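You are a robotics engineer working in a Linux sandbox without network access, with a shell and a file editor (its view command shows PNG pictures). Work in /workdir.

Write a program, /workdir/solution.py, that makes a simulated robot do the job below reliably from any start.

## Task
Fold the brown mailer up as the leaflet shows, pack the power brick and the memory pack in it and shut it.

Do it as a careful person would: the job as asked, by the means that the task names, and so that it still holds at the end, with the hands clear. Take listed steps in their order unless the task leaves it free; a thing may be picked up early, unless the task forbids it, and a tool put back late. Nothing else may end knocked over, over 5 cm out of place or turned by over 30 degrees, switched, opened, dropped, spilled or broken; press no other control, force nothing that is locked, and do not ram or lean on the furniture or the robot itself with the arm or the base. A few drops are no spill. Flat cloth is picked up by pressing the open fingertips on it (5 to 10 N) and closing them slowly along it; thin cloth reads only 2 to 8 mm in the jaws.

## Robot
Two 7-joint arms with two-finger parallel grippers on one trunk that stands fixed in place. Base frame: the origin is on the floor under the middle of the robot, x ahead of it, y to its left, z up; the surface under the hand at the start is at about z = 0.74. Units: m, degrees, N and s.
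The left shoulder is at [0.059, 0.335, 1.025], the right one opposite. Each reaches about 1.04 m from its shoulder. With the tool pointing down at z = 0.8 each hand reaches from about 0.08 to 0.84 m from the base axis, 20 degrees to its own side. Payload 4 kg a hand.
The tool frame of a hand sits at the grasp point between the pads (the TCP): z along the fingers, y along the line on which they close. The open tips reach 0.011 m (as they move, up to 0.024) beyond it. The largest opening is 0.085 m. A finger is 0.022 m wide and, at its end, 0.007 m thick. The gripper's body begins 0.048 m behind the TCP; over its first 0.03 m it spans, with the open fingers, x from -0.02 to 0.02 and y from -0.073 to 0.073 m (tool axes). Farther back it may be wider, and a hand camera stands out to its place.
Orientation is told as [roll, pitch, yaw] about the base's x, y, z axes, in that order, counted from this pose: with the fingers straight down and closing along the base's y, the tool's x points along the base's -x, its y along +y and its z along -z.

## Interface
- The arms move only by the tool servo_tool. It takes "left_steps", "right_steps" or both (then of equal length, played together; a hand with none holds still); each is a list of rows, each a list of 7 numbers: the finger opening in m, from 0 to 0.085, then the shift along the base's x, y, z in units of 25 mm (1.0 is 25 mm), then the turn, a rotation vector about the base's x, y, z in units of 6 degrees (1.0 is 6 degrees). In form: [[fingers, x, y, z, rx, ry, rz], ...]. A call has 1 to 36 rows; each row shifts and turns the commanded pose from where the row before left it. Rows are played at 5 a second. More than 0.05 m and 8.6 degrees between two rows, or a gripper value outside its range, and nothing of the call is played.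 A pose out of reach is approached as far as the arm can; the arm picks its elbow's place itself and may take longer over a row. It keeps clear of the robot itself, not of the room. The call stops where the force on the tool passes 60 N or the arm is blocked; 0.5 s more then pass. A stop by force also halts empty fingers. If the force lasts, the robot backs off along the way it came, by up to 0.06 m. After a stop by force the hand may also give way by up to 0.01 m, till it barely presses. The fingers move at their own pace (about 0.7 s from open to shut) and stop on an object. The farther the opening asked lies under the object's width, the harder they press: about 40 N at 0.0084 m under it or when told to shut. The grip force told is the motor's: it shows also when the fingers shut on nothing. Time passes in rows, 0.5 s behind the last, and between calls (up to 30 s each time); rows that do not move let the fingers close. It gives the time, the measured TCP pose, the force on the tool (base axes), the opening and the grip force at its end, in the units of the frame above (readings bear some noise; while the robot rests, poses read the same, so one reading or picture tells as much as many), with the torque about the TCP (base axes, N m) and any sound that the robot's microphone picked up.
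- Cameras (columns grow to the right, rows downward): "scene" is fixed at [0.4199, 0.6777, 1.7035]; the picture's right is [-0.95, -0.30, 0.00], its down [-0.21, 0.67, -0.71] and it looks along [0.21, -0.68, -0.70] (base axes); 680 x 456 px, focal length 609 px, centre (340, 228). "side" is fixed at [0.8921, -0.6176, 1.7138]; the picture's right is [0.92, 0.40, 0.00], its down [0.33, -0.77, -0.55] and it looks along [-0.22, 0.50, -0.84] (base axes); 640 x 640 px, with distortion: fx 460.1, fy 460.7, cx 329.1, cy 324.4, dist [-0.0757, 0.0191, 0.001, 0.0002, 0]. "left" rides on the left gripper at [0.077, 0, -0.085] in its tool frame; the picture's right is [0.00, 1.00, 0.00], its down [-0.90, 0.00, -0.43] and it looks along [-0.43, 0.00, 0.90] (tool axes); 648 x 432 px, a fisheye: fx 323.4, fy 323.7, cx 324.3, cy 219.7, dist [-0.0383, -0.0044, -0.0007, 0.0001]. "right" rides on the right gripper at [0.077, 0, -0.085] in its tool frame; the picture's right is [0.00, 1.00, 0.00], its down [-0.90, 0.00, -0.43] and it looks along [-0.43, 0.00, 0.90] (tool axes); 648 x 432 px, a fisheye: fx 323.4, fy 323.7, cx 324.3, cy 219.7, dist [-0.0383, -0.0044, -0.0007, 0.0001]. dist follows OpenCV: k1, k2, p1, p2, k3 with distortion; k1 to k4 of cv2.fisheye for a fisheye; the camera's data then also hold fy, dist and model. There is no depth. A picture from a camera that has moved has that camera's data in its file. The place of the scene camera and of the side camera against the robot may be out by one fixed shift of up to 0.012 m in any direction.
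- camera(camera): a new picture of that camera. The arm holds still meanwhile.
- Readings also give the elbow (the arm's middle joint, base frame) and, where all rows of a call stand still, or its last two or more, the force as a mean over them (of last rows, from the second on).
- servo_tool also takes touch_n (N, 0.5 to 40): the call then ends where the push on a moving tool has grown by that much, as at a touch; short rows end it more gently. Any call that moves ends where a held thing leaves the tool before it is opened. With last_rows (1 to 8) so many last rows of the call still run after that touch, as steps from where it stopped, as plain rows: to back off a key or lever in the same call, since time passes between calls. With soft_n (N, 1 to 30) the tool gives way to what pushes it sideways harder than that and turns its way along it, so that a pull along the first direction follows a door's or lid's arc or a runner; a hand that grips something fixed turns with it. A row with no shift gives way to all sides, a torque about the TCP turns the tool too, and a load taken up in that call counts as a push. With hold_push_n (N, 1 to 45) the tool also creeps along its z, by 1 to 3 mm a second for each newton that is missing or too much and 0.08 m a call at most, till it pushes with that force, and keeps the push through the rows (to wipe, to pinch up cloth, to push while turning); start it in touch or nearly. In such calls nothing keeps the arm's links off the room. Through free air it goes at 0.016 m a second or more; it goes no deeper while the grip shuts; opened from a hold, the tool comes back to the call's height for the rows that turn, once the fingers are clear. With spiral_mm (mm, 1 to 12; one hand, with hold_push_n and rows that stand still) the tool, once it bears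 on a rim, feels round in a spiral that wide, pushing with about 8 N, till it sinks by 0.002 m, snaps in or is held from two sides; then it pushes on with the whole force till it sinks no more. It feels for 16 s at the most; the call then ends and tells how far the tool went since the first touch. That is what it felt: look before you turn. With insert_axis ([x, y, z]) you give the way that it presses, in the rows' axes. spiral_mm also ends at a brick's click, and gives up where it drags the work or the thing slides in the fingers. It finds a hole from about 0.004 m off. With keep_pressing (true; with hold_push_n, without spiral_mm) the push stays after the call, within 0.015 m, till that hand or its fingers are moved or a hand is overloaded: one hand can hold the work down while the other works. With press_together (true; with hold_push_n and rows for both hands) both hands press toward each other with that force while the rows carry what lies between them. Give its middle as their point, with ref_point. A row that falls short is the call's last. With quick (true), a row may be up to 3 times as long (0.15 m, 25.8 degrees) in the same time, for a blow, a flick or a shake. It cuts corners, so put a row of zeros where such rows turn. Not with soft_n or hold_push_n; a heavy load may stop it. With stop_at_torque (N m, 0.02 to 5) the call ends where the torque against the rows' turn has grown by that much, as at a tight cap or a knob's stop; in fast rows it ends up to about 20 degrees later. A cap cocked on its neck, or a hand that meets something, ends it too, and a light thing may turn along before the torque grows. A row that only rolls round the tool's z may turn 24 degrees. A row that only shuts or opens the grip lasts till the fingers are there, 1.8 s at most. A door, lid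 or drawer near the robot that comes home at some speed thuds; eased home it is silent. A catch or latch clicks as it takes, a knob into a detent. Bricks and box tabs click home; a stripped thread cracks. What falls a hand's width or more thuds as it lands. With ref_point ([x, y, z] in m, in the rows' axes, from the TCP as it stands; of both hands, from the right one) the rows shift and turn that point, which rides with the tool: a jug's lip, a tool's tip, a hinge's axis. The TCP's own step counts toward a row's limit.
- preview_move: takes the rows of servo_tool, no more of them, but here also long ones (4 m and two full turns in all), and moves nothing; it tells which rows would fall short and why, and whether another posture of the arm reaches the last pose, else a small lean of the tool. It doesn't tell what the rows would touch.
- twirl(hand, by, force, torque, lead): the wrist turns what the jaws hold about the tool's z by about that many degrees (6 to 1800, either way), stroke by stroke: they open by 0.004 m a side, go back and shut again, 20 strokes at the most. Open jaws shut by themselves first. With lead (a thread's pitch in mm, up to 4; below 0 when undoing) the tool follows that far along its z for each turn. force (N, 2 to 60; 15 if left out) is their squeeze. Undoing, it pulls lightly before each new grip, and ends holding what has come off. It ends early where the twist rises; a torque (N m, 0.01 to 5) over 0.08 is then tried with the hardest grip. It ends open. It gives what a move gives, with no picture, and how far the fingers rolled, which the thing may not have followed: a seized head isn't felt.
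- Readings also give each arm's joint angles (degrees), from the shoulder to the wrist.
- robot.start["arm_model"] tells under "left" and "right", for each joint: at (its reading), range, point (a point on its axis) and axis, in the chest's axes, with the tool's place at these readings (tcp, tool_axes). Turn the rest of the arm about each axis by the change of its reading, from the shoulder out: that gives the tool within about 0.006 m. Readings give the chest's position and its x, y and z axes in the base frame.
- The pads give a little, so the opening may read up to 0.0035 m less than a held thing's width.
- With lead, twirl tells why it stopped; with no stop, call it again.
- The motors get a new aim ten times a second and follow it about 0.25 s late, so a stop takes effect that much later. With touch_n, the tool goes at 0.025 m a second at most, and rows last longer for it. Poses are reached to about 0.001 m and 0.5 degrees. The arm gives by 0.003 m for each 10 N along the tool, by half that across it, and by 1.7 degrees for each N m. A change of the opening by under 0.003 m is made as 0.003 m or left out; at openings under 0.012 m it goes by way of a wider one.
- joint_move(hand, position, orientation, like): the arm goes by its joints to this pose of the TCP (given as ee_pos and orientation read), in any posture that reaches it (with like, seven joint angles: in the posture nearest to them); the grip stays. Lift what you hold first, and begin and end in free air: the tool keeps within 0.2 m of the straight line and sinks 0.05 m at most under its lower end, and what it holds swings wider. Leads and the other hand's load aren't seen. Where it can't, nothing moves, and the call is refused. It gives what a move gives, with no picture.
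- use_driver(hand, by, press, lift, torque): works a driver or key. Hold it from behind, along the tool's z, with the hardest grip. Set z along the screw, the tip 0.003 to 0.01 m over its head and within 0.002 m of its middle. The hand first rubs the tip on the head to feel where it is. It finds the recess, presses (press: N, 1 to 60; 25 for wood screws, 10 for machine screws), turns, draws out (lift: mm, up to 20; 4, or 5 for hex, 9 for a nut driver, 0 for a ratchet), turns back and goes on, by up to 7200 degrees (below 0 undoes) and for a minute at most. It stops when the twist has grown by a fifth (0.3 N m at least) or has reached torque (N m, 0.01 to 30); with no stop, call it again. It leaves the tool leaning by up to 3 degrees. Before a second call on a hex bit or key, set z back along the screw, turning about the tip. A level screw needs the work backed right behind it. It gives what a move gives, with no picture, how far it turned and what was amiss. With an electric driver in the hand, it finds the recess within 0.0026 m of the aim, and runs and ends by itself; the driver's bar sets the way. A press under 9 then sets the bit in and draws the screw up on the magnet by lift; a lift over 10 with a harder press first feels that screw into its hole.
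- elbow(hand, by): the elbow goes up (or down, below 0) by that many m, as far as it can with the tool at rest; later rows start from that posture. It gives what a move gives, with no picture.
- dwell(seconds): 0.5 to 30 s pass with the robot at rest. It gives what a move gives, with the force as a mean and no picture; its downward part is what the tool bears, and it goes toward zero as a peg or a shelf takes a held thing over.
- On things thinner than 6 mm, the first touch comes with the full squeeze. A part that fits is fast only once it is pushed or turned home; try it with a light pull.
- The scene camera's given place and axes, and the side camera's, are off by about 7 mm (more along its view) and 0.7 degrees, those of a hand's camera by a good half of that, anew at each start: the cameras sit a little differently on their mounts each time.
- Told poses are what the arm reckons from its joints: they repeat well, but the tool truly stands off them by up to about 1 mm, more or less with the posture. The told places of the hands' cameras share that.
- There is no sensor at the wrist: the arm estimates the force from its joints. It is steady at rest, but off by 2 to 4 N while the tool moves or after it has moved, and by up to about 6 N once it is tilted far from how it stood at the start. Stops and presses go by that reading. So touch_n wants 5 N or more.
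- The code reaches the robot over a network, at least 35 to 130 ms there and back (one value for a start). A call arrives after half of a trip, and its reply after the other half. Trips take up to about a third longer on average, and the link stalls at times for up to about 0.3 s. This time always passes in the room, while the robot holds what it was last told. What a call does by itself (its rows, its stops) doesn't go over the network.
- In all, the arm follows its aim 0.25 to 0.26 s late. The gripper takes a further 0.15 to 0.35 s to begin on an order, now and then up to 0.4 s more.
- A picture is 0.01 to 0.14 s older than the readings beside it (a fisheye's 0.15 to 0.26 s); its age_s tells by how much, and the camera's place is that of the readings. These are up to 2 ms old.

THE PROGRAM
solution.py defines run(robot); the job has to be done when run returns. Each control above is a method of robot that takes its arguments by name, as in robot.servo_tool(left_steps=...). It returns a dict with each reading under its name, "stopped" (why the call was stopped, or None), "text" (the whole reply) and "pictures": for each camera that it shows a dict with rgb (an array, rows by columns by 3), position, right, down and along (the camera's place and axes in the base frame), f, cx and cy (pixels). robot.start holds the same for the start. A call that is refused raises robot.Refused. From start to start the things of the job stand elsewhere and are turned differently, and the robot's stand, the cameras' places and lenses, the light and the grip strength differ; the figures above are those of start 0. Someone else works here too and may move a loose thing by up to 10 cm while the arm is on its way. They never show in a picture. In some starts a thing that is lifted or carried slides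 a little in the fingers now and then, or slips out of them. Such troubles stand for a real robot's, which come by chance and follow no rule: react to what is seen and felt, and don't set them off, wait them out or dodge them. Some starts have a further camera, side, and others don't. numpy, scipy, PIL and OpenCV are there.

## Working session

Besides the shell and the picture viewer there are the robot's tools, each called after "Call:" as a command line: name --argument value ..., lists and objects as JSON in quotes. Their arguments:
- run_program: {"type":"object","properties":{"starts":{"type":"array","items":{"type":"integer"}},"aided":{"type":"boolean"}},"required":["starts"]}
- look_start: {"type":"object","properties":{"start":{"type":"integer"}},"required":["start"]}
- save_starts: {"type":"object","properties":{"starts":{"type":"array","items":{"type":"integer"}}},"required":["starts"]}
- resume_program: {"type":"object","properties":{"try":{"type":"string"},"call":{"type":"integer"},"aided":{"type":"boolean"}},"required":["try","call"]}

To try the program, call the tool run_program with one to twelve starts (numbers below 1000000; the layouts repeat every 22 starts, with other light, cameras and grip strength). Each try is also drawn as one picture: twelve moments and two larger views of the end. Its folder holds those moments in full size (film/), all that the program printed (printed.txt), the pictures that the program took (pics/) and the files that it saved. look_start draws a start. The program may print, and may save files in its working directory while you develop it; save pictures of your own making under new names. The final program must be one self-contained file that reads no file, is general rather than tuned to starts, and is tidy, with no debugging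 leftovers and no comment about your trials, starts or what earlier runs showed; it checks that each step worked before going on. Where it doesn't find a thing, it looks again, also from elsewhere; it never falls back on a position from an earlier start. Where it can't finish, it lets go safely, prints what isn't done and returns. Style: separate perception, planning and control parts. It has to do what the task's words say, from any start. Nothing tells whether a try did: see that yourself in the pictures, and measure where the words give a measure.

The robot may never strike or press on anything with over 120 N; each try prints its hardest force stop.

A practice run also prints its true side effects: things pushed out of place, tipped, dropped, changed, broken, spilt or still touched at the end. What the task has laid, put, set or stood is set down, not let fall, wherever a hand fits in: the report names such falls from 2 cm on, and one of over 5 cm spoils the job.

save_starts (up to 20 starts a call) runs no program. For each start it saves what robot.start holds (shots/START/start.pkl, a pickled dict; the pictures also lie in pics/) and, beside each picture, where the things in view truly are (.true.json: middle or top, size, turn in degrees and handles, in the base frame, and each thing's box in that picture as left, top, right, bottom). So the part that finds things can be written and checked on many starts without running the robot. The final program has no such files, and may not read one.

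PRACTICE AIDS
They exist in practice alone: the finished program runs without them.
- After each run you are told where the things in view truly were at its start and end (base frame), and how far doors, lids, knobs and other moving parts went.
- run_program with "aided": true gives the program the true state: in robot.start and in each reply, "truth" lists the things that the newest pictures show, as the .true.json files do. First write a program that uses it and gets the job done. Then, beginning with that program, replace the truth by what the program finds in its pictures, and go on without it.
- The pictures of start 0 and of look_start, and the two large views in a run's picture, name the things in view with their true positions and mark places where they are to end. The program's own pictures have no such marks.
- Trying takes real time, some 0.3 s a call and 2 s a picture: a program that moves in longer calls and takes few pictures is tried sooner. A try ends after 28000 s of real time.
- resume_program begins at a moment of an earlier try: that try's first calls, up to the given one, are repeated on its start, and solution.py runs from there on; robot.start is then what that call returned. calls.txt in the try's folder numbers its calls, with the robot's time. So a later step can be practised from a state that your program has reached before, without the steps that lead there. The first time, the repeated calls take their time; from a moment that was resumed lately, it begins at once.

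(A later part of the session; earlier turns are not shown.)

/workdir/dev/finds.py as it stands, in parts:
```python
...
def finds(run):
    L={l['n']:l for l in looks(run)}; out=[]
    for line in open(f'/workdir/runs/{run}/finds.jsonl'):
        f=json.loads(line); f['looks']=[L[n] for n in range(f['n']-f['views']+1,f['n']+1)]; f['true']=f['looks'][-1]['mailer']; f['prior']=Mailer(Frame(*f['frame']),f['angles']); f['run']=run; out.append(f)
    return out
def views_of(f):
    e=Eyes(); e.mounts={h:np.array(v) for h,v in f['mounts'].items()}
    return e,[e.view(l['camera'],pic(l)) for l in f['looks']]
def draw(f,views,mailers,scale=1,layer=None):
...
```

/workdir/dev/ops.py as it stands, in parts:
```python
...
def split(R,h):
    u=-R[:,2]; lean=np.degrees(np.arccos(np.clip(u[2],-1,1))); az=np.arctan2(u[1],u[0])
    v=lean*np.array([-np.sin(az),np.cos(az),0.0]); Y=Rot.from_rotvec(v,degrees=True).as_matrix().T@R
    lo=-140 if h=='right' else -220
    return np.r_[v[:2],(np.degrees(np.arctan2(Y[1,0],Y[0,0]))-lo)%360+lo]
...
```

```bash
cd /workdir && cat parts/3_items.py parts/4_control.py
```

```text
# ======================================================================================
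# Planning: the things to be packed
# ======================================================================================

class FreeRoom:
    """Distances on the table top from a set of outlines."""

    CELL, CORNER, SHAPE = 5.0, np.array([0.0, -900.0]), (260, 360)

    def __init__(self, outlines):
        free = np.ones(self.SHAPE, np.uint8)
        for outline in outlines:
            cv2.fillPoly(free, [np.rint(self.cells(outline)[:, ::-1]).astype(np.int32)], 0)
        self.distances = self.CELL * ndimage.distance_transform_edt(free)

    def cells(self, points):
        return (np.asarray(points)[:, :2] - self.CORNER) / self.CELL

    def at(self, points):
        return ndimage.map_coordinates(self.distances, self.cells(points).T, order=1, mode="nearest")

    def around(self, item):
        corners = item.corners()
        return self.at(np.linspace(corners, np.roll(corners, 1, 0), 8).reshape(-1, 3)).min()


def folding_ground(slide_frames, table):
    """Outlines of all that the mailer and the low hands will pass over."""
    edge, sideways, work = overhang_frame(table), sideways_frame(table), work_frame(table)
    parts = np.linspace(0, 1, 9)
    places = [Mailer(frame, {}) for frame in slide_frames]
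    places += [Mailer(edge.toward(sideways, part), {"front": 70}) for part in parts]
    places += [Mailer(sideways.toward(work, part), {"front": 70, "back": 60}) for part in parts]
    return [outline for mailer in places for outline in mailer.outlines().values()] + [
        sideways.point([(-15, 280, 0), (95, 280, 0), (95, 500, 0), (-15, 500, 0)]),
        work.point([(-450, -55, 0), (450, -55, 0), (450, 55, 0), (-450, 55, 0)])]


def hand_for(item):
    return "left" if item.frame.y > 40 else "right"


def azimuth(hand, frame):
    return bearing(frame.origin - SHOULDER[hand])


def parking_place(item, room, table):
    """The nearest free place, with the item turned so that it is easily taken for packing."""
    hand = hand_for(item)
    spots = np.mgrid[table.front + 70:table.back - 60:10,
                     table.right + 150:table.left - 75:10].reshape(2, -1).T
    reach = np.linalg.norm(spots - SHOULDER[hand][:2], axis=1)
    cost = (np.linalg.norm(spots - item.frame.origin[:2], axis=1)
            + 40 * np.maximum(0, 80 - room.at(spots))
            + 3 * np.maximum(0, np.abs(reach - 520) - 140))
    spot = Frame(*spots[np.argmin(cost)], 0)
    place = Frame(spot.x, spot.y, azimuth(hand, spot) + 135 * SIDE[hand])
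    if room.around(item.at(place)) < 10:
        raise Trouble(f"there is no room to lay the {item.name} aside")
    return place


def item_grip(item, heading, lean, support=0.0):
    """Jaws shut across the item; the wrist leans along it, to the camera's side if positive."""
    height = support + 4.6 + 11 * sin(abs(lean))
    pose = item.frame.tip((0, 0, height), item.frame.attitude(heading, lean), item.width)
    return pose.opened(item.width - 9)


def pick_up(item, hand, grip, lift):
    wide = grip.opened(80)
    return [travel(hand, wide.raised(230), wide.raised(110), settle=2,
                   about=azimuth(hand, item.frame)), Look(hand),
            move(hand, wide, stride=25), move(hand, grip, settle=4),
            Gripped(hand, item.width - 5, item.width + 5), move(hand, grip.raised(lift), stride=25)]


def set_down(item, hand, grip, play):
    loose = grip.opened(item.width + play)
    return [move(hand, grip.raised(10), stride=20), move(hand, grip, stride=5, settle=1),
            move(hand, loose, settle=4), move(hand, loose.backed(130), stride=25)]


def plan_parking(item, place, heading, lean, flip):
    hand = hand_for(item)
    grip = item_grip(item.at(place), flip, lean)
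    return [*pick_up(item, hand, item_grip(item, heading, lean), 40),
            travel(hand, grip.raised(40), about=azimuth(hand, place)),
            *set_down(item, hand, grip, 25)]


def plan_drawing_near(item, lean):
    """A fingertip behind an item that lies too far away to be gripped pulls it closer."""
    hand = hand_for(item)
    frame = Frame(item.frame.x, item.frame.y, azimuth(hand, item.frame))
    behind = frame.local(item.corners())[:, 0].max() + 8 + item.height * sin(lean) / cos(lean)
    attitude = frame.attitude(90 * SIDE[hand], lean, 180)

    def at(x, z):
        return frame.tip((x, 0, z), attitude)

    return [travel(hand, at(behind - 120, 200), at(behind - 60, 110), settle=2), Look(hand),
            move(hand, at(behind, 50), at(behind, 9), stride=20),
            move(hand, at(behind - 150, 9), stride=10),
            move(hand, at(behind - 140, 9), at(behind - 140, 130))]


def plan_packing(item, mailer, x, heading, lean):
    """Lay the item in the box `x` from its middle, coming in sideways under the lid's wings."""
    hand, frame = hand_for(item), mailer.frame
    place = Frame(*frame.point((x, 4, 0))[:2], frame.yaw)
    grip = item_grip(item.at(place), 270, lean, CARD)
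    taken = item_grip(item, heading, lean)
    here = frame.local(item.frame.origin)
    beside = taken.shifted(frame.vector([SIDE[hand] * max(0, 300 - abs(here[0])), 0, 0]))
    lift = 40 if abs(here[0]) > 300 else 110

    def over(sideways, forward, z):
        return grip.shifted(frame.vector([sideways, -forward, z]))

    return [*pick_up(item, hand, taken, lift), move(hand, beside.raised(lift)),
            travel(hand, over(300 * SIDE[hand] - x, 40, lift), over(230 * SIDE[hand] - x, 40, 100),
                   over(0, 40, 100), over(0, 4, 72)),
            *set_down(item, hand, grip, 7)]


def plan_nudge(item, mailer, x):
    """A finger shifts an item in the box toward the right wall, to `x`."""
    frame, hand = mailer.frame, "right"
    start = frame.local(item.corners())[:, 0].min() - 16

    def at(x, y, z):
        return frame.tip((x, y, z), frame.attitude(270, 12))

    end = x - item.width / 2 - 7
    return [travel(hand, at(230, -40, 150), at(start, -30, 130), at(start, 4, 80)),
            move(hand, at(start, 4, 10), stride=25), move(hand, at(end, 4, 10), stride=10),
            move(hand, at(end - 5, 4, 10), at(end - 5, -30, 130))]


# ======================================================================================
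# Control
# ======================================================================================

HOLDING_FORCE = 25.0
MOST_ROWS = 36
NEAREST_WALL = -540.0


class Arms:
    """Plays steps on the robot and keeps track of where each hand is told to be."""

    def __init__(self, robot):
        self.robot, self.reading = robot, robot.start
        chest = np.array(robot.start["chest position"]), np.array(robot.start["chest axes"])
        self.models = {hand: Arm(robot.start["arm_model"][hand], *chest) for hand in HANDS}
        self.aims = {hand: self.measured(hand) for hand in HANDS}
        self.grips, self.preloads, self.wall = {}, {}, NEAREST_WALL

    def measured(self, hand):
        turn = Rotation.from_euler("xyz", self.reading[f"{hand}_orientation"], degrees=True)
        return Pose(1000 * np.array(self.reading[f"{hand}_ee_pos"]), turn.as_matrix() @ TOOL_DOWN,
                    1000 * self.reading[f"{hand}_gripper_width"])

    def force(self, hand):
        return np.array(self.reading[f"{hand}_contact_force"])

    def posture(self, hand):
        return np.array(self.reading[f"{hand}_joint angles"])

    def heading(self, hand):
        """The hand's heading, with the whole turns that its wrist has made."""
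        aim = self.aims[hand]
        wound = bearing(wrist_from_shoulder(hand, aim)) + SIDE[hand] * self.posture(hand)[6]
        return wrap(tilt_and_heading(aim.attitude)[2], wound)

    def anchor(self, hand):
        """Count further moves from where the hand really is."""
        self.aims[hand] = self.measured(hand).opened(self.aims[hand].opening)

    def picture(self, camera):
        return self.robot.camera(camera=camera)["pictures"][camera]

    def play(self, step):
        if isinstance(step, Move):
            self.move(step)
        elif isinstance(step, Press):
            self.press(*step)
        elif isinstance(step, Release):
            self.release(*step)
        elif isinstance(step, Gripped):
            self.grips[step.hand] = step
            self.check_grips()
        else:
            self.reading = self.robot.dwell(seconds=step.seconds)

    def move(self, step, most_calls=24):
        """Play a Move, in as many calls as it takes."""
        rest = step
        for _ in range(most_calls):
            rows, _ = rows_of(rest, self.aims, {hand: self.heading(hand) for hand in HANDS})
            count = len(next(iter(rows.values())))
            done = self.servo_clear_of_wall({hand: (poses + poses[-1:] * step.settle)[:MOST_ROWS]
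                                             for hand, poses in rows.items()})
            if done == count + step.settle:
                break
            rest = step._replace(travel=False, paths={hand: poses[min(done, count - 1):]
                                                      for hand, poses in rows.items()})
        else:
            raise Trouble("the move keeps being cut short")
        for hand in step.paths if step.travel else ():
            self.anchor(hand)

    def servo_clear_of_wall(self, rows):
        """Play rows until the right elbow comes near the wall, then draw that elbow in."""
        poses = rows.get("right", [])
        clear = rows_clear_of_wall(self.models["right"], self.posture("right"), poses, self.wall)
        if clear == len(poses):
            return self.servo(rows)
        done = self.servo({hand: poses[:clear] for hand, poses in rows.items()}) if clear else 0
        before = self.reading["right_elbow"][1]
        self.reading = self.robot.elbow(hand="right", by=0.04)
        if self.reading["right_elbow"][1] < before + 0.003:
            raise Trouble("the right arm has no room beside the wall")
        return done

    def servo(self, rows):
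        """Play one call; tell how many rows are done."""
        steps = {}
        for hand, poses in rows.items():
            steps[f"{hand}_steps"] = [
                [float(np.clip(pose.opening, 0, 85)) / 1000,
                 *((pose.point - last.point) / 25).tolist(),
                 *(rotation_between(last.attitude, pose.attitude) / 6).tolist()]
                for last, pose in zip([self.aims[hand]] + poses, poses)]
            if poses[-1].opening != self.aims[hand].opening:
                self.grips.pop(hand, None)
        self.reading = self.robot.servo_tool(**steps)
        self.aims.update({hand: poses[-1] for hand, poses in rows.items()})
        text, stopped = self.reading["text"], self.reading["stopped"]
        shortfalls = [1000 * float(metres) for metres in re.findall(r"short by ([\d.]+) m", text)]
        for hand in HANDS if stopped else rows if shortfalls else ():
            self.anchor(hand)
        self.check_grips()
        if max(shortfalls, default=0) > 6:
            raise Trouble("a pose is out of reach")
        if not stopped:
            return len(poses)
        if "held thing left" not in stopped:
            raise Trouble(stopped)
        for hand, preload in self.preloads.items():
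            self.move(move(hand, self.aims[hand].shifted(preload), stride=8, settle=1))
        row = re.search(r"stopped in row (\d+)", text)
        return (int(row.group(1)) if row else len(poses)) - 1

    def check_grips(self):
        for hand, least, most in list(self.grips.values()):
            if not least <= self.measured(hand).opening <= most:
                del self.grips[hand]
                raise Trouble(f"the {hand} hand does not hold what it should")

    def press(self, hand, pose):
        idle, aim = self.force(hand), pose.raised(-8)
        self.move(move(hand, aim, stride=6, settle=2))
        for _ in range(2):
            push = self.force(hand) - idle
            aim = aim.shifted(np.r_[push[:2] / 2, (push[2] - HOLDING_FORCE) / 1.6])
            self.move(move(hand, aim, stride=5, settle=2))
            if abs(self.measured(hand).point[2] - pose.point[2]) > 8:
                raise Trouble(f"the {hand} hand did not land on the card")
        self.preloads[hand] = aim.point - self.measured(hand).point

    def release(self, hand, height):
        self.preloads.pop(hand, None)
        pose = self.measured(hand).opened(self.aims[hand].opening)
        self.move(move(hand, pose.raised(3), pose.raised(20), stride=10))
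        self.move(move(hand, pose.raised(height), stride=30))

    def take_posture(self, hand, posture, halvings=2):
        """Swing the elbow with the hand at rest; a swing that is refused is made in two halves."""
        aim = self.aims[hand]
        angles = Rotation.from_matrix(aim.attitude @ TOOL_DOWN).as_euler("xyz", degrees=True)
        try:
            self.reading = self.robot.joint_move(
                hand=hand, position=(aim.point / 1000).tolist(), orientation=angles.tolist(),
                like=np.asarray(posture, float).tolist())
            self.anchor(hand)
        except self.robot.Refused:
            if not halvings:
                raise
            for goal in ((self.posture(hand) + posture) / 2, posture):
                self.take_posture(hand, goal, halvings - 1)

    def withdraw(self):
        """Let go of whatever is held and draw both hands back, the holding one last."""
        holding, self.grips, self.preloads = list(self.preloads), {}, {}
        for hand in sorted(HANDS, key=holding.__contains__):
            pose = self.measured(hand)
            if pose.point[2] < TABLE_TOP + 290:
                gripping = pose.opening > self.aims[hand].opening + 1.5
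                pose = pose.opened(pose.opening + 12 * gripping)
                with suppress(Trouble):
                    self.move(move(hand, pose, settle=3))
                    self.move(move(hand, pose.backed(90), stride=20))
```

```bash
cd /workdir && cat parts/5_job.py; cat dev/tail.py dev/build.py dev/finds.py dev/data.py dev/summary.py
```

```text
# ======================================================================================
# The job
# ======================================================================================

TRIES = 3
WALLS = ("back", "front")


class Job:
    """The leaflet's steps in order; each is planned from a fresh look and checked afterward."""

    def __init__(self, robot):
        self.refused = robot.Refused
        self.arms, self.eyes = Arms(robot), Eyes()
        self.table, self.mailer, self.items = None, None, {}

    def stages(self):
        return [("finding the blank and the two things", self.survey),
                ("sliding the blank to the table's edge", self.slide_blank),
                ("raising the front wall", self.raise_front),
                ("raising the back wall", self.raise_back),
                ("folding the ears in", self.fold_ears),
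                ("rolling the side walls over the ears", self.roll_side_walls),
                ("packing the two things", self.pack),
                ("folding the lid's wings", self.fold_wings),
                ("shutting the lid", self.shut)]

    # ---- looking

    def watch_poses(self):
        middle = middle_of(self.mailer) if self.mailer else (540, 20)
        return {hand: watch_pose(hand, middle) for hand in HANDS}

    def rest(self):
        for hand, pose in self.watch_poses().items():
            self.arms.play(travel(hand, *way_out(hand, self.arms.aims[hand], self.mailer), pose,
                                  settle=2))

    def views(self, hands=HANDS):
        return [self.eyes.view(hand, self.arms.picture(hand)) for hand in hands]

    def views_from(self, hand, poses):
        """Pictures from each of the poses in turn."""
        for pose in poses:
            self.arms.play(travel(hand, pose, settle=2))
            yield from self.views([hand])

    def survey(self):
        self.arms.play(Move({hand: [pose] for hand, pose in self.watch_poses().items()},
                            settle=2, travel=True))
        for hand in HANDS:
            self.arms.take_posture(hand, USUAL_POSTURE)
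        views = self.views()
        for hand in HANDS:
            views += self.views_from(hand, search_poses(hand))
        self.mailer = self.eyes.find_blank(views)
        if self.mailer is None:
            raise Trouble("the blank is not to be seen")
        for hand in HANDS:
            self.rest()
            views += self.views_from(hand, calibration_poses(hand, middle_of(self.mailer)))
        self.rest()
        self.mailer = self.eyes.calibrate(views, self.mailer)
        self.table = self.eyes.find_table(views, self.mailer)
        self.arms.wall = self.table.right
        for item in ITEMS:
            self.find(item, views)

    def look(self, expected=None):
        """Find the mailer anew; `expected` holds the angles of panels that were worked on."""
        self.rest()
        views = self.views()
        self.mailer = self.eyes.find_mailer(views, self.mailer, expected or {})
        return views

    def find(self, item, views):
        found = self.eyes.find_item(views, item, self.mailer)
        for hand in HANDS if found is None else ():
            found = found or self.eyes.find_item(list(self.views_from(hand, search_poses(hand))),
                                                 item, self.mailer)
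            self.rest()
        if found is None:
            raise Trouble(f"the {item.name} is not to be seen")
        self.items[item.name] = found
        return found

    # ---- acting

    def postures_for(self, steps):
        """For each hand, the posture to take first (or None) and the margin that it leaves."""
        choices = {}
        for hand in HANDS:
            poses = route(steps, hand, self.arms.aims[hand], self.arms.heading(hand))
            choices[hand] = choose_posture(self.arms.models[hand], hand, self.arms.posture(hand),
                                           poses, self.table)
        return choices

    def feasible(self, steps):
        return min(margin for _, margin in self.postures_for(steps).values()) > 15

    def carry_out(self, plan, subject, find_again):
        """Play `plan(subject)`; at a Look the rest is planned anew from what is seen."""
        steps = plan(subject)
        try:
            for hand, (posture, _) in self.postures_for(steps).items():
                if posture is not None:
                    self.arms.take_posture(hand, posture)
            for index in range(len(steps)):
                if isinstance(steps[index], Look):
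                    steps = plan(find_again(self.views([steps[index].hand])))
                else:
                    self.arms.play(steps[index])
        except (Trouble, self.refused) as trouble:
            print(f"Trying again: {trouble}")
            self.arms.withdraw()

    def work_on_mailer(self, plan, expected=None, goal=None):
        def find_again(views):
            seen = self.eyes.find_mailer(views, self.mailer, {})
            if not seen.frame.near(self.mailer.frame, 8, 4):
                raise Trouble("the mailer has moved")
            return self.mailer.at(seen.frame)

        self.carry_out(plan, self.mailer, find_again)
        self.mailer = self.mailer.at(goal or self.mailer.frame)
        return self.look(expected)

    def work_on_item(self, item, plans):
        """Carry out the first of the plans that the arms can follow; tell if there was one."""
        def find_again(views):
            seen = self.eyes.find_item(views, item, self.mailer)
            if seen is None or not seen.frame.near(item.frame, 30, 25):
                raise Trouble(f"the {item.name} has moved")
            return seen

        plan = next((plan for plan in plans if self.feasible(plan(item))), None)
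        if plan:
            self.carry_out(plan, item, find_again)
            self.find(item, self.look())
        return plan is not None

    def bring(self, goal, distance=25, turn=10):
        for _ in range(TRIES):
            if self.mailer.frame.near(goal, distance, turn):
                return
            self.work_on_mailer(partial(plan_carry, goal=goal), goal=goal)
        if not self.mailer.frame.near(goal, 2 * distance, 2 * turn):
            raise Trouble("the mailer could not be brought into place")

    def fold(self, plan, place, expected, least):
        """Repeat a fold until each panel in `least` stands at that angle or more."""
        for tries in range(TRIES + 1):
            if all(self.mailer.angle(panel) >= angle for panel, angle in least.items()):
                return
            if tries < TRIES:
                place()
                self.work_on_mailer(plan, expected)
        raise Trouble(f"the {' and the '.join(least)} did not stay folded")

    # ---- the stages

    def lay_aside(self, item, ground):
        others = [other.corners() for other in self.items.values() if other.name != item.name]
        place = parking_place(item, FreeRoom(ground + others), self.table)
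        plans = [partial(plan_parking, place=place, heading=heading, lean=lean, flip=flip)
                 for lean in (0, 18, -18, 32, -32) for heading in (0, 180) for flip in (0, 180)]
        plans += [partial(plan_drawing_near, lean=lean) for lean in (30, 42, 54)]
        if not self.work_on_item(item, plans):
            raise Trouble(f"the {item.name} is out of reach")

    def slide_blank(self):
        goal, strokes = overhang_frame(self.table), []
        for _ in range(14):
            arrived = self.mailer.frame.near(goal, 7, 3)
            if arrived or not strokes or not self.mailer.frame.near(strokes[0][1][0], 12, 4):
                strokes = [] if arrived else plan_slide(self.mailer.frame, goal, self.table)
            ground = folding_ground([frame for _, frames in strokes for frame in frames], self.table)
            room = FreeRoom(ground)
            in_the_way = [item for item in self.items.values() if room.around(item) < 20]
            if in_the_way:
                self.lay_aside(in_the_way[0], ground)
            elif arrived:
                return
            else:
                nooks, frames = strokes.pop(0)
                views = self.work_on_mailer(partial(plan_stroke, nooks=nooks, frames=frames[1:]),
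                                            goal=frames[-1])
                for item in ITEMS:
                    self.items[item.name] = (self.eyes.find_item(views, item, self.mailer)
                                             or self.items[item.name])
        raise Trouble("the blank did not get to the table's edge")

    def raise_front(self):
        def place():
            if self.mailer.angle("front") <= HALF_RAISED:
                self.slide_blank()

        self.fold(plan_front_wall, place, {"front": 79}, {"front": 68})

    def raise_back(self):
        self.fold(plan_back_wall, partial(self.bring, sideways_frame(self.table), 20, 6),
                  {"back": 72}, {"back": 58})

    def bring_to_work(self):
        self.bring(work_frame(self.table))

    def bring_to_packing(self):
        self.bring(packing_frame(self.table), 30)

    def fold_ears(self):
        for hand in HANDS[::-1]:
            ears = [f"{hand} {wall} ear" for wall in WALLS]
            self.fold(partial(plan_ears, hand=hand), self.bring_to_work,
                      dict.fromkeys(ears, 86), dict.fromkeys(ears, EAR_SQUARE))

    def roll_side_walls(self):
        for hand in HANDS[::-1]:
            self.fold(partial(plan_outer_wall, hand=hand), self.bring_to_work,
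                      {f"{hand} outer": 45, "front": 78}, {f"{hand} outer": 30})
        for hand in HANDS[::-1]:
            wall = {f"{hand} outer": 90, f"{hand} top": 92, f"{hand} inner": 87}
            self.fold(partial(plan_inner_wall, hand=hand), self.bring_to_work,
                      {**wall, "front": 90, "back": 90},
                      {panel: angle - 12 for panel, angle in wall.items()})

    def packed(self, item):
        return (np.abs(self.mailer.frame.local(item.corners())[:, :2]) < (101, 66)).all()

    def put_in(self, item, x):
        item = self.find(item, self.look())
        for _ in range(2 * TRIES):
            if self.packed(item):
                return item
            self.bring_to_packing()
            plans = [partial(plan_packing, mailer=self.mailer, x=x, heading=heading, lean=lean)
                     for lean in (18, 28) for heading in (0, 180)]
            if not self.work_on_item(item, plans):
                self.lay_aside(item, folding_ground([], self.table))
            item = self.items[item.name]
        raise Trouble(f"the {item.name} did not get into the box")

    def pack(self):
        memory = self.put_in(MEMORY, 16)
        for _ in range(TRIES):
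            if self.mailer.frame.local(memory.corners())[:, 0].min() < 17:
                memory = self.find(MEMORY, self.work_on_mailer(partial(plan_nudge, memory, x=49)))
        self.put_in(BRICK, -16)

    def fold_wings(self):
        for hand in HANDS[::-1]:
            self.fold(partial(plan_wing, hand=hand), self.bring_to_packing,
                      {f"{hand} wing": 91}, {f"{hand} wing": 84})

    def shut(self):
        self.fold(plan_flap, self.bring_to_packing, {"flap": 62}, {"flap": 45})
        self.fold(plan_lid, self.bring_to_packing, {"lid": 90, "flap": 90}, {"lid": 84})


def run(robot):
    job = Job(robot)
    stages = job.stages()
    for index, (name, stage) in enumerate(stages):
        try:
            stage()
        except (Trouble, robot.Refused) as trouble:
            print(f"Stopped: {trouble}. Not done: {', '.join(name for name, _ in stages[index:])}.")
            with suppress(Trouble, robot.Refused):
                job.arms.withdraw()
                job.rest()
            return
    print("The mailer is folded, packed and shut.")


# ---------------------------------------------------------------- development tail
import os, json, pickle, time, builtins, traceback, inspect
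_log = open('log.txt', 'w') if '/runs/' in os.getcwd() else None
def log(*a): builtins.print(*a, file=_log, flush=True)
def print(*a):
    builtins.print(*a)
    if _log: log('>>>', *a)
TRUE_NAMES = {'front wall': 'front', 'back wall': 'back', 'lid': 'lid', 'tuck flap': 'flap'}
for _h in HANDS:
    TRUE_NAMES.update({f'{_h} front ear': f'{_h} front ear', f'{_h} back ear': f'{_h} back ear', f'{_h} lid wing': f'{_h} wing',
                       f'{_h} outer wall': f'{_h} outer', f'{_h} wall top': f'{_h} top', f'{_h} inner wall': f'{_h} inner'})
def short(n): return ''.join(w[0] for w in n.split()).upper() if ' ' in n else n
def fmt(m): return f"({m.frame.x:.1f},{m.frame.y:.1f},{m.frame.yaw:.1f}) " + ' '.join(f'{short(k)}={v:.0f}' for k, v in m.angles.items() if abs(v) > 1.5)
class Spy:
    """Logs every call and keeps the truth."""
    def __init__(s, robot):
        s.robot, s.Refused, s.n, s.truth, s.last = robot, robot.Refused, 0, {}, robot.start
        start = robot.start
        if 'left_ee_pos' not in start: start = dict(robot.dwell(seconds=0.5))
        if 'arm_model' not in start:
            k = int(os.getcwd().split('start')[-1].split('_')[0].split('/')[0]) if _log else 0
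            start = dict(start, arm_model=pickle.load(open(f'/workdir/shots/{k % 22}/start.pkl', 'rb'))['arm_model'])
        s.start = s.last = start; s.note(start); s.looks = []
    def note(s, r):
        for t in r.get('truth') or []: s.truth[t['name'].replace('brown mailer ', '')] = dict(t, n=s.n)
    def mailer(s):
        m = s.truth['brown mailer']; A = [(0, 0)]; B = [m['centre'][:2]]
        for n, p in {'right outer wall': (103.3, 0), 'front wall': (0, -61.4), 'back wall': (0, 61.4), 'left outer wall': (-103.3, 0)}.items():
            t = s.truth.get(n)
            if t and t['n'] == m['n']: A.append(p); B.append(t['pivot'][:2])
        A = np.array(A, float); B = np.array(B) * 1000; yaw = m['yaw']
        if len(A) >= 4:
            a = A - A.mean(0); b = B - B.mean(0)
            yaw += np.clip(wrap(np.degrees(np.arctan2(np.sum(a[:, 0] * b[:, 1] - a[:, 1] * b[:, 0]), np.sum(a * b))) - yaw), -0.5, 0.5)
        c = B.mean(0) - rotation(UP * yaw)[:2, :2] @ A.mean(0)
        return Mailer(Frame(*c, yaw), {v: s.truth[k]['now'] for k, v in TRUE_NAMES.items() if k in s.truth})
    def __getattr__(s, name):
        f = getattr(s.robot, name)
        def call(**kw):
            try: r = f(**kw)
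            except s.Refused as e: log('   REFUSED', name, e); raise
            s.n += 1; s.note(r)
            if name == 'camera':
                if _log and s.truth:
                    with open('looks.jsonl', 'a') as o: o.write(json.dumps({'n': s.n, 'camera': kw['camera'], 'truth': s.truth, 'hands': {k: v for k, v in s.last.items() if k.split('_', 1)[-1] in ('ee_pos', 'orientation', 'gripper_width', 'joint angles')}}) + '\n')
                return r
            if _log:
                with open('calls.jsonl', 'a') as o: o.write(json.dumps({'n': s.n, 'name': name, 'kw': kw, 'r': {k: v for k, v in r.items() if k.split('_', 1)[-1] in ('ee_pos', 'orientation', 'gripper_width', 'joint angles', 'elbow', 'contact_force', 'stopped', 't')}, 'keys': [k for k in r if k not in s.start]}, default=lambda x: np.asarray(x).tolist()) + '\n')
            s.last = r; o = f"[{s.n}] {r['t']:.0f}s {name[:5]}"
            M = s.mailer() if 'brown mailer' in s.truth else None
            F = M.frame if M else BASE
            for h in HANDS:
                if h + '_steps' in kw or kw.get('hand') == h:
                    R = Rotation.from_euler('xyz', r[h + '_orientation'], degrees=True).as_matrix() @ TOOL_DOWN
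                    p = F.local(np.array(r[h + '_ee_pos']) * 1000 + R[:, 2] * fingertip_reach(r[h + '_gripper_width'] * 1000))
                    o += f" {h[0].upper()}{len(kw.get(h + '_steps', ''))}({p[0]:.0f},{p[1]:.0f},{p[2]:.0f}) f{np.round(np.array(r[h + '_contact_force']) @ F.axes).astype(int).tolist()} g{r[h + '_gripper_width'] * 1000:.0f} e{r[h + '_elbow'][1] * 1000:.0f}".replace(', ', ',')
            if M:
                t = fmt(M) + (f" tilt{s.truth['brown mailer']['tilt']}" if s.truth['brown mailer'].get('tilt') else '')
                new = [w for w in t.split() if w not in getattr(s, 'words_', None) or []] if 'words_' in s.__dict__ else t.split()
                s.words_ = t.split(); o += ' | ' + ' '.join(new)
            if _log: log(o)
            known = ('hardest press', 'stops so far', 'mean force', 'still pressing', 'ee_pos', 'orientation', 'contact_force', 'torque', 'gripper_', 'joint angles', 'elbow', 'chest', 't:')
            for l in r['text'].split('\n'):
                if not any(k in l.split(':')[0] + ':' for k in known) and 'allow a turn' not in l and l not in ('taken', ''): log('   !', l[:200])
            return r
        return call
TABLES = json.load(open('/workdir/dev/tables.json')) if os.path.exists('/workdir/dev/tables.json') else {}
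def err(a, b, k=1): return f'[{a.x - b.x:+.1f} {a.y - b.y:+.1f} {wrap(k * (a.yaw - b.yaw)) / k:+.1f}]'
class TruthEyes(Eyes):
    """TRUTH 1: the truth steers, 2: only compared."""
    spy = None; layout = 0
    def calibrate(s, views, blank):
        m = Eyes.calibrate(s, views, blank); t = s.spy.mailer(); log('  calibrated', err(m.frame, t.frame), json.dumps({h: np.round(v, 3).tolist() for h, v in s.mounts.items()})); return t if TRUTH == 1 else m
    def find_table(s, views, blank):
        t = Eyes.find_table(s, views, blank) if views else Table(*TABLES[str(s.layout)]); log('  table', np.round(t, 1).tolist()); return t
    def find_mailer(s, views, mailer, expected):
        t = s.spy.mailer()
        if _log:
            with open('finds.jsonl', 'a') as o: o.write(json.dumps({'n': s.spy.n, 'views': len(views), 'frame': [mailer.frame.x, mailer.frame.y, mailer.frame.yaw], 'angles': mailer.angles, 'expected': expected, 'mounts': {h: v.tolist() for h, v in s.mounts.items()}}) + '\n')
        if TRUTH == 1: log('  look', fmt(t)); return t
        m = Eyes.find_mailer(s, views, mailer, expected)
        log('  look', fmt(t), 'ERR', err(m.frame, t.frame), ' '.join(f'{short(k)}{m.angle(k) - v:+.0f}' for k, v in t.angles.items() if abs(m.angle(k) - v) > 2.5)); return m
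    def find_item(s, views, item, mailer):
        seen = Eyes.find_item(s, views, item, mailer) if views else None
        t = s.spy.truth.get(item.name)
        if t is None: log('  item', item.name, 'no truth', seen and (seen.frame.x, seen.frame.y)); return seen
        true = item.at(Frame(t['centre'][0] * 1000, t['centre'][1] * 1000, wrap(2 * t['yaw'], 2 * item.frame.yaw if item.frame else 0) / 2))
        log('  item', item.name, t['centre'], t['yaw'], t.get('tilt') or '', 'ERR', seen and err(seen.frame, true.frame, 2), np.round(getattr(s, 'score', 0), 2), 'narrow' if seen and seen.width < 30 else '')
        return true if TRUTH == 1 else seen
def layout_of_run():
    return int(re.search(r'start(\d+)', os.getcwd()).group(1)) % 22
def logged(job):
    for name in ('carry_out',):
        f = getattr(job, name)
        def g(plan, *a, f=f):
            log('==', getattr(getattr(plan, 'func', plan), '__name__', ''), {k: (round(v.x), round(v.y), round(v.yaw)) if isinstance(v, Frame) else v for k, v in getattr(plan, 'keywords', {}).items() if k not in ('mailer', 'nooks', 'frames')},
                {h: (None if q is None else np.round(q).astype(int).tolist(), round(m)) for h, (q, m) in job.postures_for(plan(a[0])).items()})
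            return f(plan, *a)
        setattr(job, name, g)
    return job
def run(robot, layout=None):
    spy = Spy(robot); job = logged(Job(spy)); t0 = time.time()
    if TRUTH:
        job.eyes = TruthEyes(); job.eyes.spy = spy; job.eyes.layout = layout_of_run() if layout is None else layout
    stages = job.stages()
    try:
        if FIRST:
            job.table = job.eyes.find_table(None, None); job.arms.wall = job.table.right; job.mailer = spy.mailer(); job.items = {i.name: job.eyes.find_item(None, i, None) for i in ITEMS if i.name in spy.truth}; job.look()
        for name, stage in stages[FIRST:LAST]:
            log('#####', name, f'real {time.time() - t0:.0f}s'); stage()
        log('##### END', f'real {time.time() - t0:.0f}s', fmt(job.mailer))
    except Exception:
        log(traceback.format_exc()); log('##### FAILED', f'real {time.time() - t0:.0f}s')
    return job
import sys,glob
# build.py final | dev [truth 0/1] [first] [last]
src=''.join(open(f).read() for f in sorted(glob.glob('/workdir/parts/*.py')))
a=sys.argv[1:]
if a[0]!='final':
    t,f,l=(list(map(int,a[1:]))+[1,0,9][len(a)-1:])
    src+=f'\nTRUTH,FIRST,LAST={t},{f},{l}\n'+open('/workdir/dev/tail.py').read()
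open('/workdir/solution.py' if a[0] in('final','dev') else f'/workdir/dev/{a[0]}.py','w').write(src)
import sys; sys.path.insert(0,'/workdir/dev')
from data import *
from builtins import print
def finds(run):
    L={l['n']:l for l in looks(run)}; out=[]
    for line in open(f'/workdir/runs/{run}/finds.jsonl'):
        f=json.loads(line); f['looks']=[L[n] for n in range(f['n']-f['views']+1,f['n']+1)]; f['true']=f['looks'][-1]['mailer']; f['prior']=Mailer(Frame(*f['frame']),f['angles']); f['run']=run; out.append(f)
    return out
def views_of(f):
    e=Eyes(); e.mounts={h:np.array(v) for h,v in f['mounts'].items()}
    return e,[e.view(l['camera'],pic(l)) for l in f['looks']]
def draw(f,views,mailers,scale=1,layer=None):
    ims=[]
    for l,v in zip(f['looks'],views):
        im=np.ascontiguousarray(pic(l)['rgb'][...,::-1]) if layer is None else cv2.cvtColor(np.uint8(np.clip(layer(v),0,1)*255*~v.blind),cv2.COLOR_GRAY2BGR)
        im=cv2.resize(im,None,fx=scale,fy=scale,interpolation=cv2.INTER_CUBIC)
        for m,c in zip(mailers,((0,255,0),(255,0,255),(255,255,0))):
            for p in visible_edges(v,m).pixels: cv2.circle(im,tuple(np.rint((p+0.5)*scale-0.5).astype(int).tolist()),0 if scale<2 else 1,c,-1)
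        ims.append(im)
    return ims
if __name__=='__main__':
    F=[f for f in finds(sys.argv[1]) if f['views']==2]; idx=list(map(int,sys.argv[2:]))
    if not idx: print([(i,list(map(short,f['expected']))) for i,f in enumerate(F)])
    else:
        rows=[]
        for i in idx: e,V=views_of(F[i]); rows.append(np.hstack([im[40:] for im in draw(F[i],V,[])]))
        cv2.imwrite('/workdir/view/a.png',np.vstack(rows))
"""Loads the pictures of a run with their truth."""
import sys,glob,json,os; sys.path.insert(0,'/workdir/dev')
import numpy as np, cam
os.system('python /workdir/dev/build.py sol 0')
import sol
from sol import *
class S_: pass
def looks(run):
    d=f'/workdir/runs/{run}'; L=[json.loads(l) for l in open(d+'/looks.jsonl')]
    fs=sorted(glob.glob(d+'/pics/*.png'),key=lambda p:int(p.split('/')[-1].split('_')[0])); fs=[f for f in fs if not f.split('/')[-1].startswith('000')]
    fs=fs[-len(L):] if len(fs)>len(L) else fs
    for l,f in zip(L,fs):
        assert l['camera'] in f.split('/')[-1]
        s=S_(); s.truth=l['truth']; l['mailer']=Spy.mailer(s); l['file']=f
        l['items']={i.name:i.at(Frame(*np.array(l['truth'][i.name]['centre'][:2])*1000,l['truth'][i.name]['yaw'])) for i in ITEMS if i.name in l['truth']}
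    return L
def pic(l): return cam.load(l['file'])
import sys,glob,re,collections
for run in sorted(glob.glob(f'/workdir/runs/{sys.argv[1]}*'),key=lambda r:int(r.split('start')[-1])):
    L=open(run+'/log.txt').read().split('\n'); tag=''; out=[]; plans=[]
    for l in L:
        if l.startswith('== '):
            tag=l.split()[1].replace('plan_','')+('' if "'hand'" not in l else l.split("'hand': '")[1][0].upper()); plans.append(tag)
        l=re.sub(r'; the commanded pose.*|\(the readings.*','',l)
        if l.startswith(('>>>','   REF')) or (l.startswith('   !') and 'held thing' not in l and 'click' not in l) or 'Error' in l or 'Trouble:' in l: out.append(f'{tag}: {l.strip()[:110]}')
        if ' elbow ' in l: out.append(f'{tag}: elbow')
    c=collections.Counter(plans); once=('stroke','parking','carry','packing')
    print(run.split('/')[-1],[l for l in L if l.startswith('#####')][-1][6:150],{k:v for k,v in c.items() if v>1 or k in('nudge','drawing_near','dragging')},'clicks',sum(l.count('click') for l in L),[l for l in L if l.startswith('  table')][:1])
    for t,n in collections.Counter(out).items(): print('    ',t,f'x{n}' if n>1 else '')
```

```bash
cd /workdir && python dev/finds.py 054_start0 && python dev/finds.py 054_start6 && ls runs | tail -12 && ls runs/054_start0 && cat runs/054_start0/printed.txt | head
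```

```text
[(0, []), (1, []), (2, ['front']), (3, []), (4, ['back']), (5, []), (6, ['RBE', 'RFE']), (7, ['LBE', 'LFE']), (8, ['RO', 'front']), (9, ['LO', 'front']), (10, ['RO', 'RT', 'RI', 'front', 'back']), (11, ['LO', 'LT', 'LI', 'front', 'back']), (12, []), (13, []), (14, []), (15, []), (16, []), (17, ['RW']), (18, ['LW']), (19, ['flap']), (20, ['lid', 'flap'])]
[(0, []), (1, []), (2, []), (3, []), (4, []), (5, []), (6, []), (7, []), (8, ['front']), (9, []), (10, ['back']), (11, []), (12, ['RBE', 'RFE']), (13, ['LBE', 'LFE']), (14, ['RO', 'front']), (15, ['RO', 'front']), (16, ['LO', 'front']), (17, ['RO', 'RT', 'RI', 'front', 'back']), (18, ['LO', 'LT', 'LI', 'front', 'back']), (19, []), (20, []), (21, []), (22, []), (23, []), (24, []), (25, ['RW']), (26, ['LW']), (27, ['flap']), (28, ['lid', 'flap'])]
051_start10
051_start4
051_start6
052_start0
052_start1
052_start3
052_start9
053_start4
054_start0
054_start10
054_start4
054_start6
calls.jsonl
calls.txt
film
film.png
finds.jsonl
log.txt
looks.jsonl
pics
printed.txt
solution.py
```

```bash
cd /workdir && python dev/finds.py 054_start6 8 10 13 16
```

```text
(no output)
```

View /workdir/view/a.png

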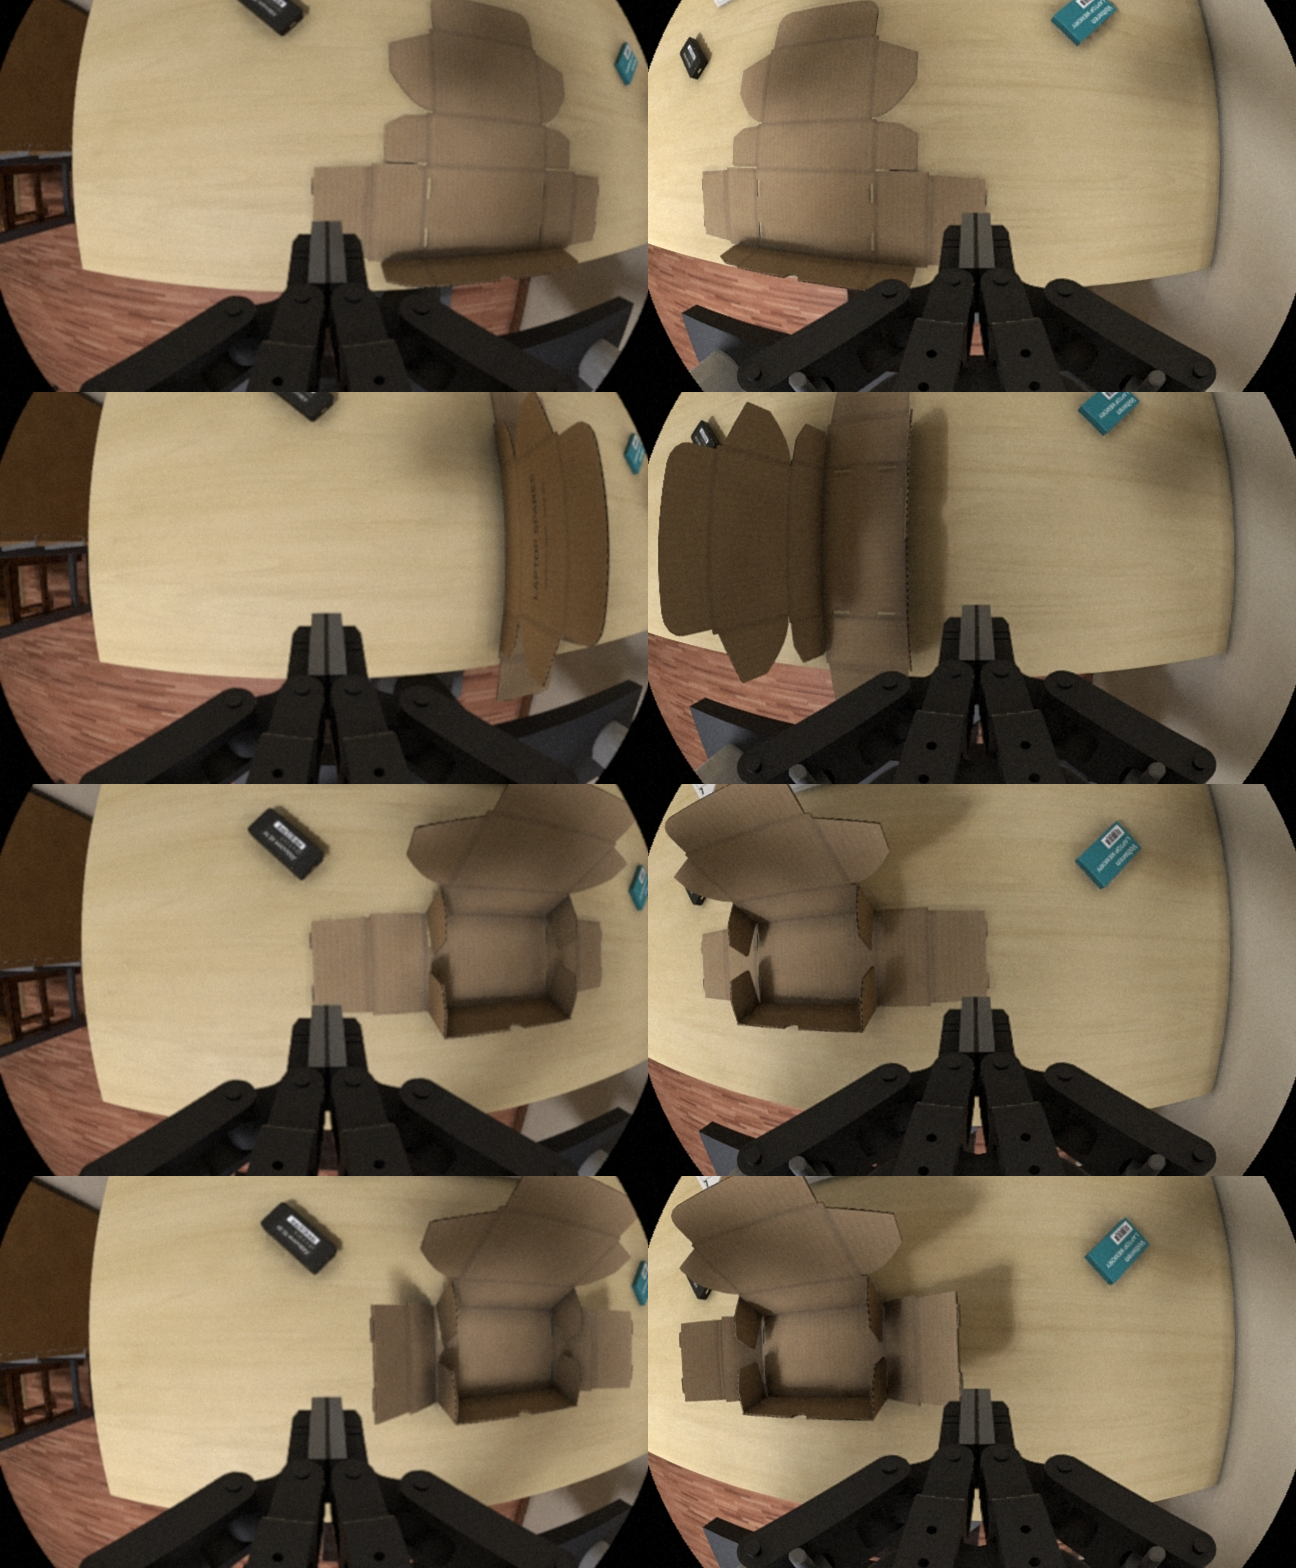

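```bash
cd /workdir && cat > dev/t_layers.py <<'EOF'
import sys; sys.path.insert(0,'/workdir/dev')
from finds import *
rows=[]
for spec in sys.argv[1:]:
    run,i=spec.split(':'); F=[f for f in finds(run) if f['views']==2]; f=F[int(i)]
    e,V=views_of(f)
    a=draw(f,V,[f['true']]); b=draw(f,V,[],layer=lambda v:0.5+0.5*(v.card-v.wood))
    rows.append(np.hstack([a[0][:360,200:],a[1][:360,:448],b[0][:360,200:],b[1][:360,:448]]))
cv2.imwrite('/workdir/view/a.png',np.vstack(rows))
EOF
python dev/t_layers.py 054_start6:8 054_start0:11 054_start10:-3 052_start3:-2 052_start9:-1
```

```text
(no output)
```

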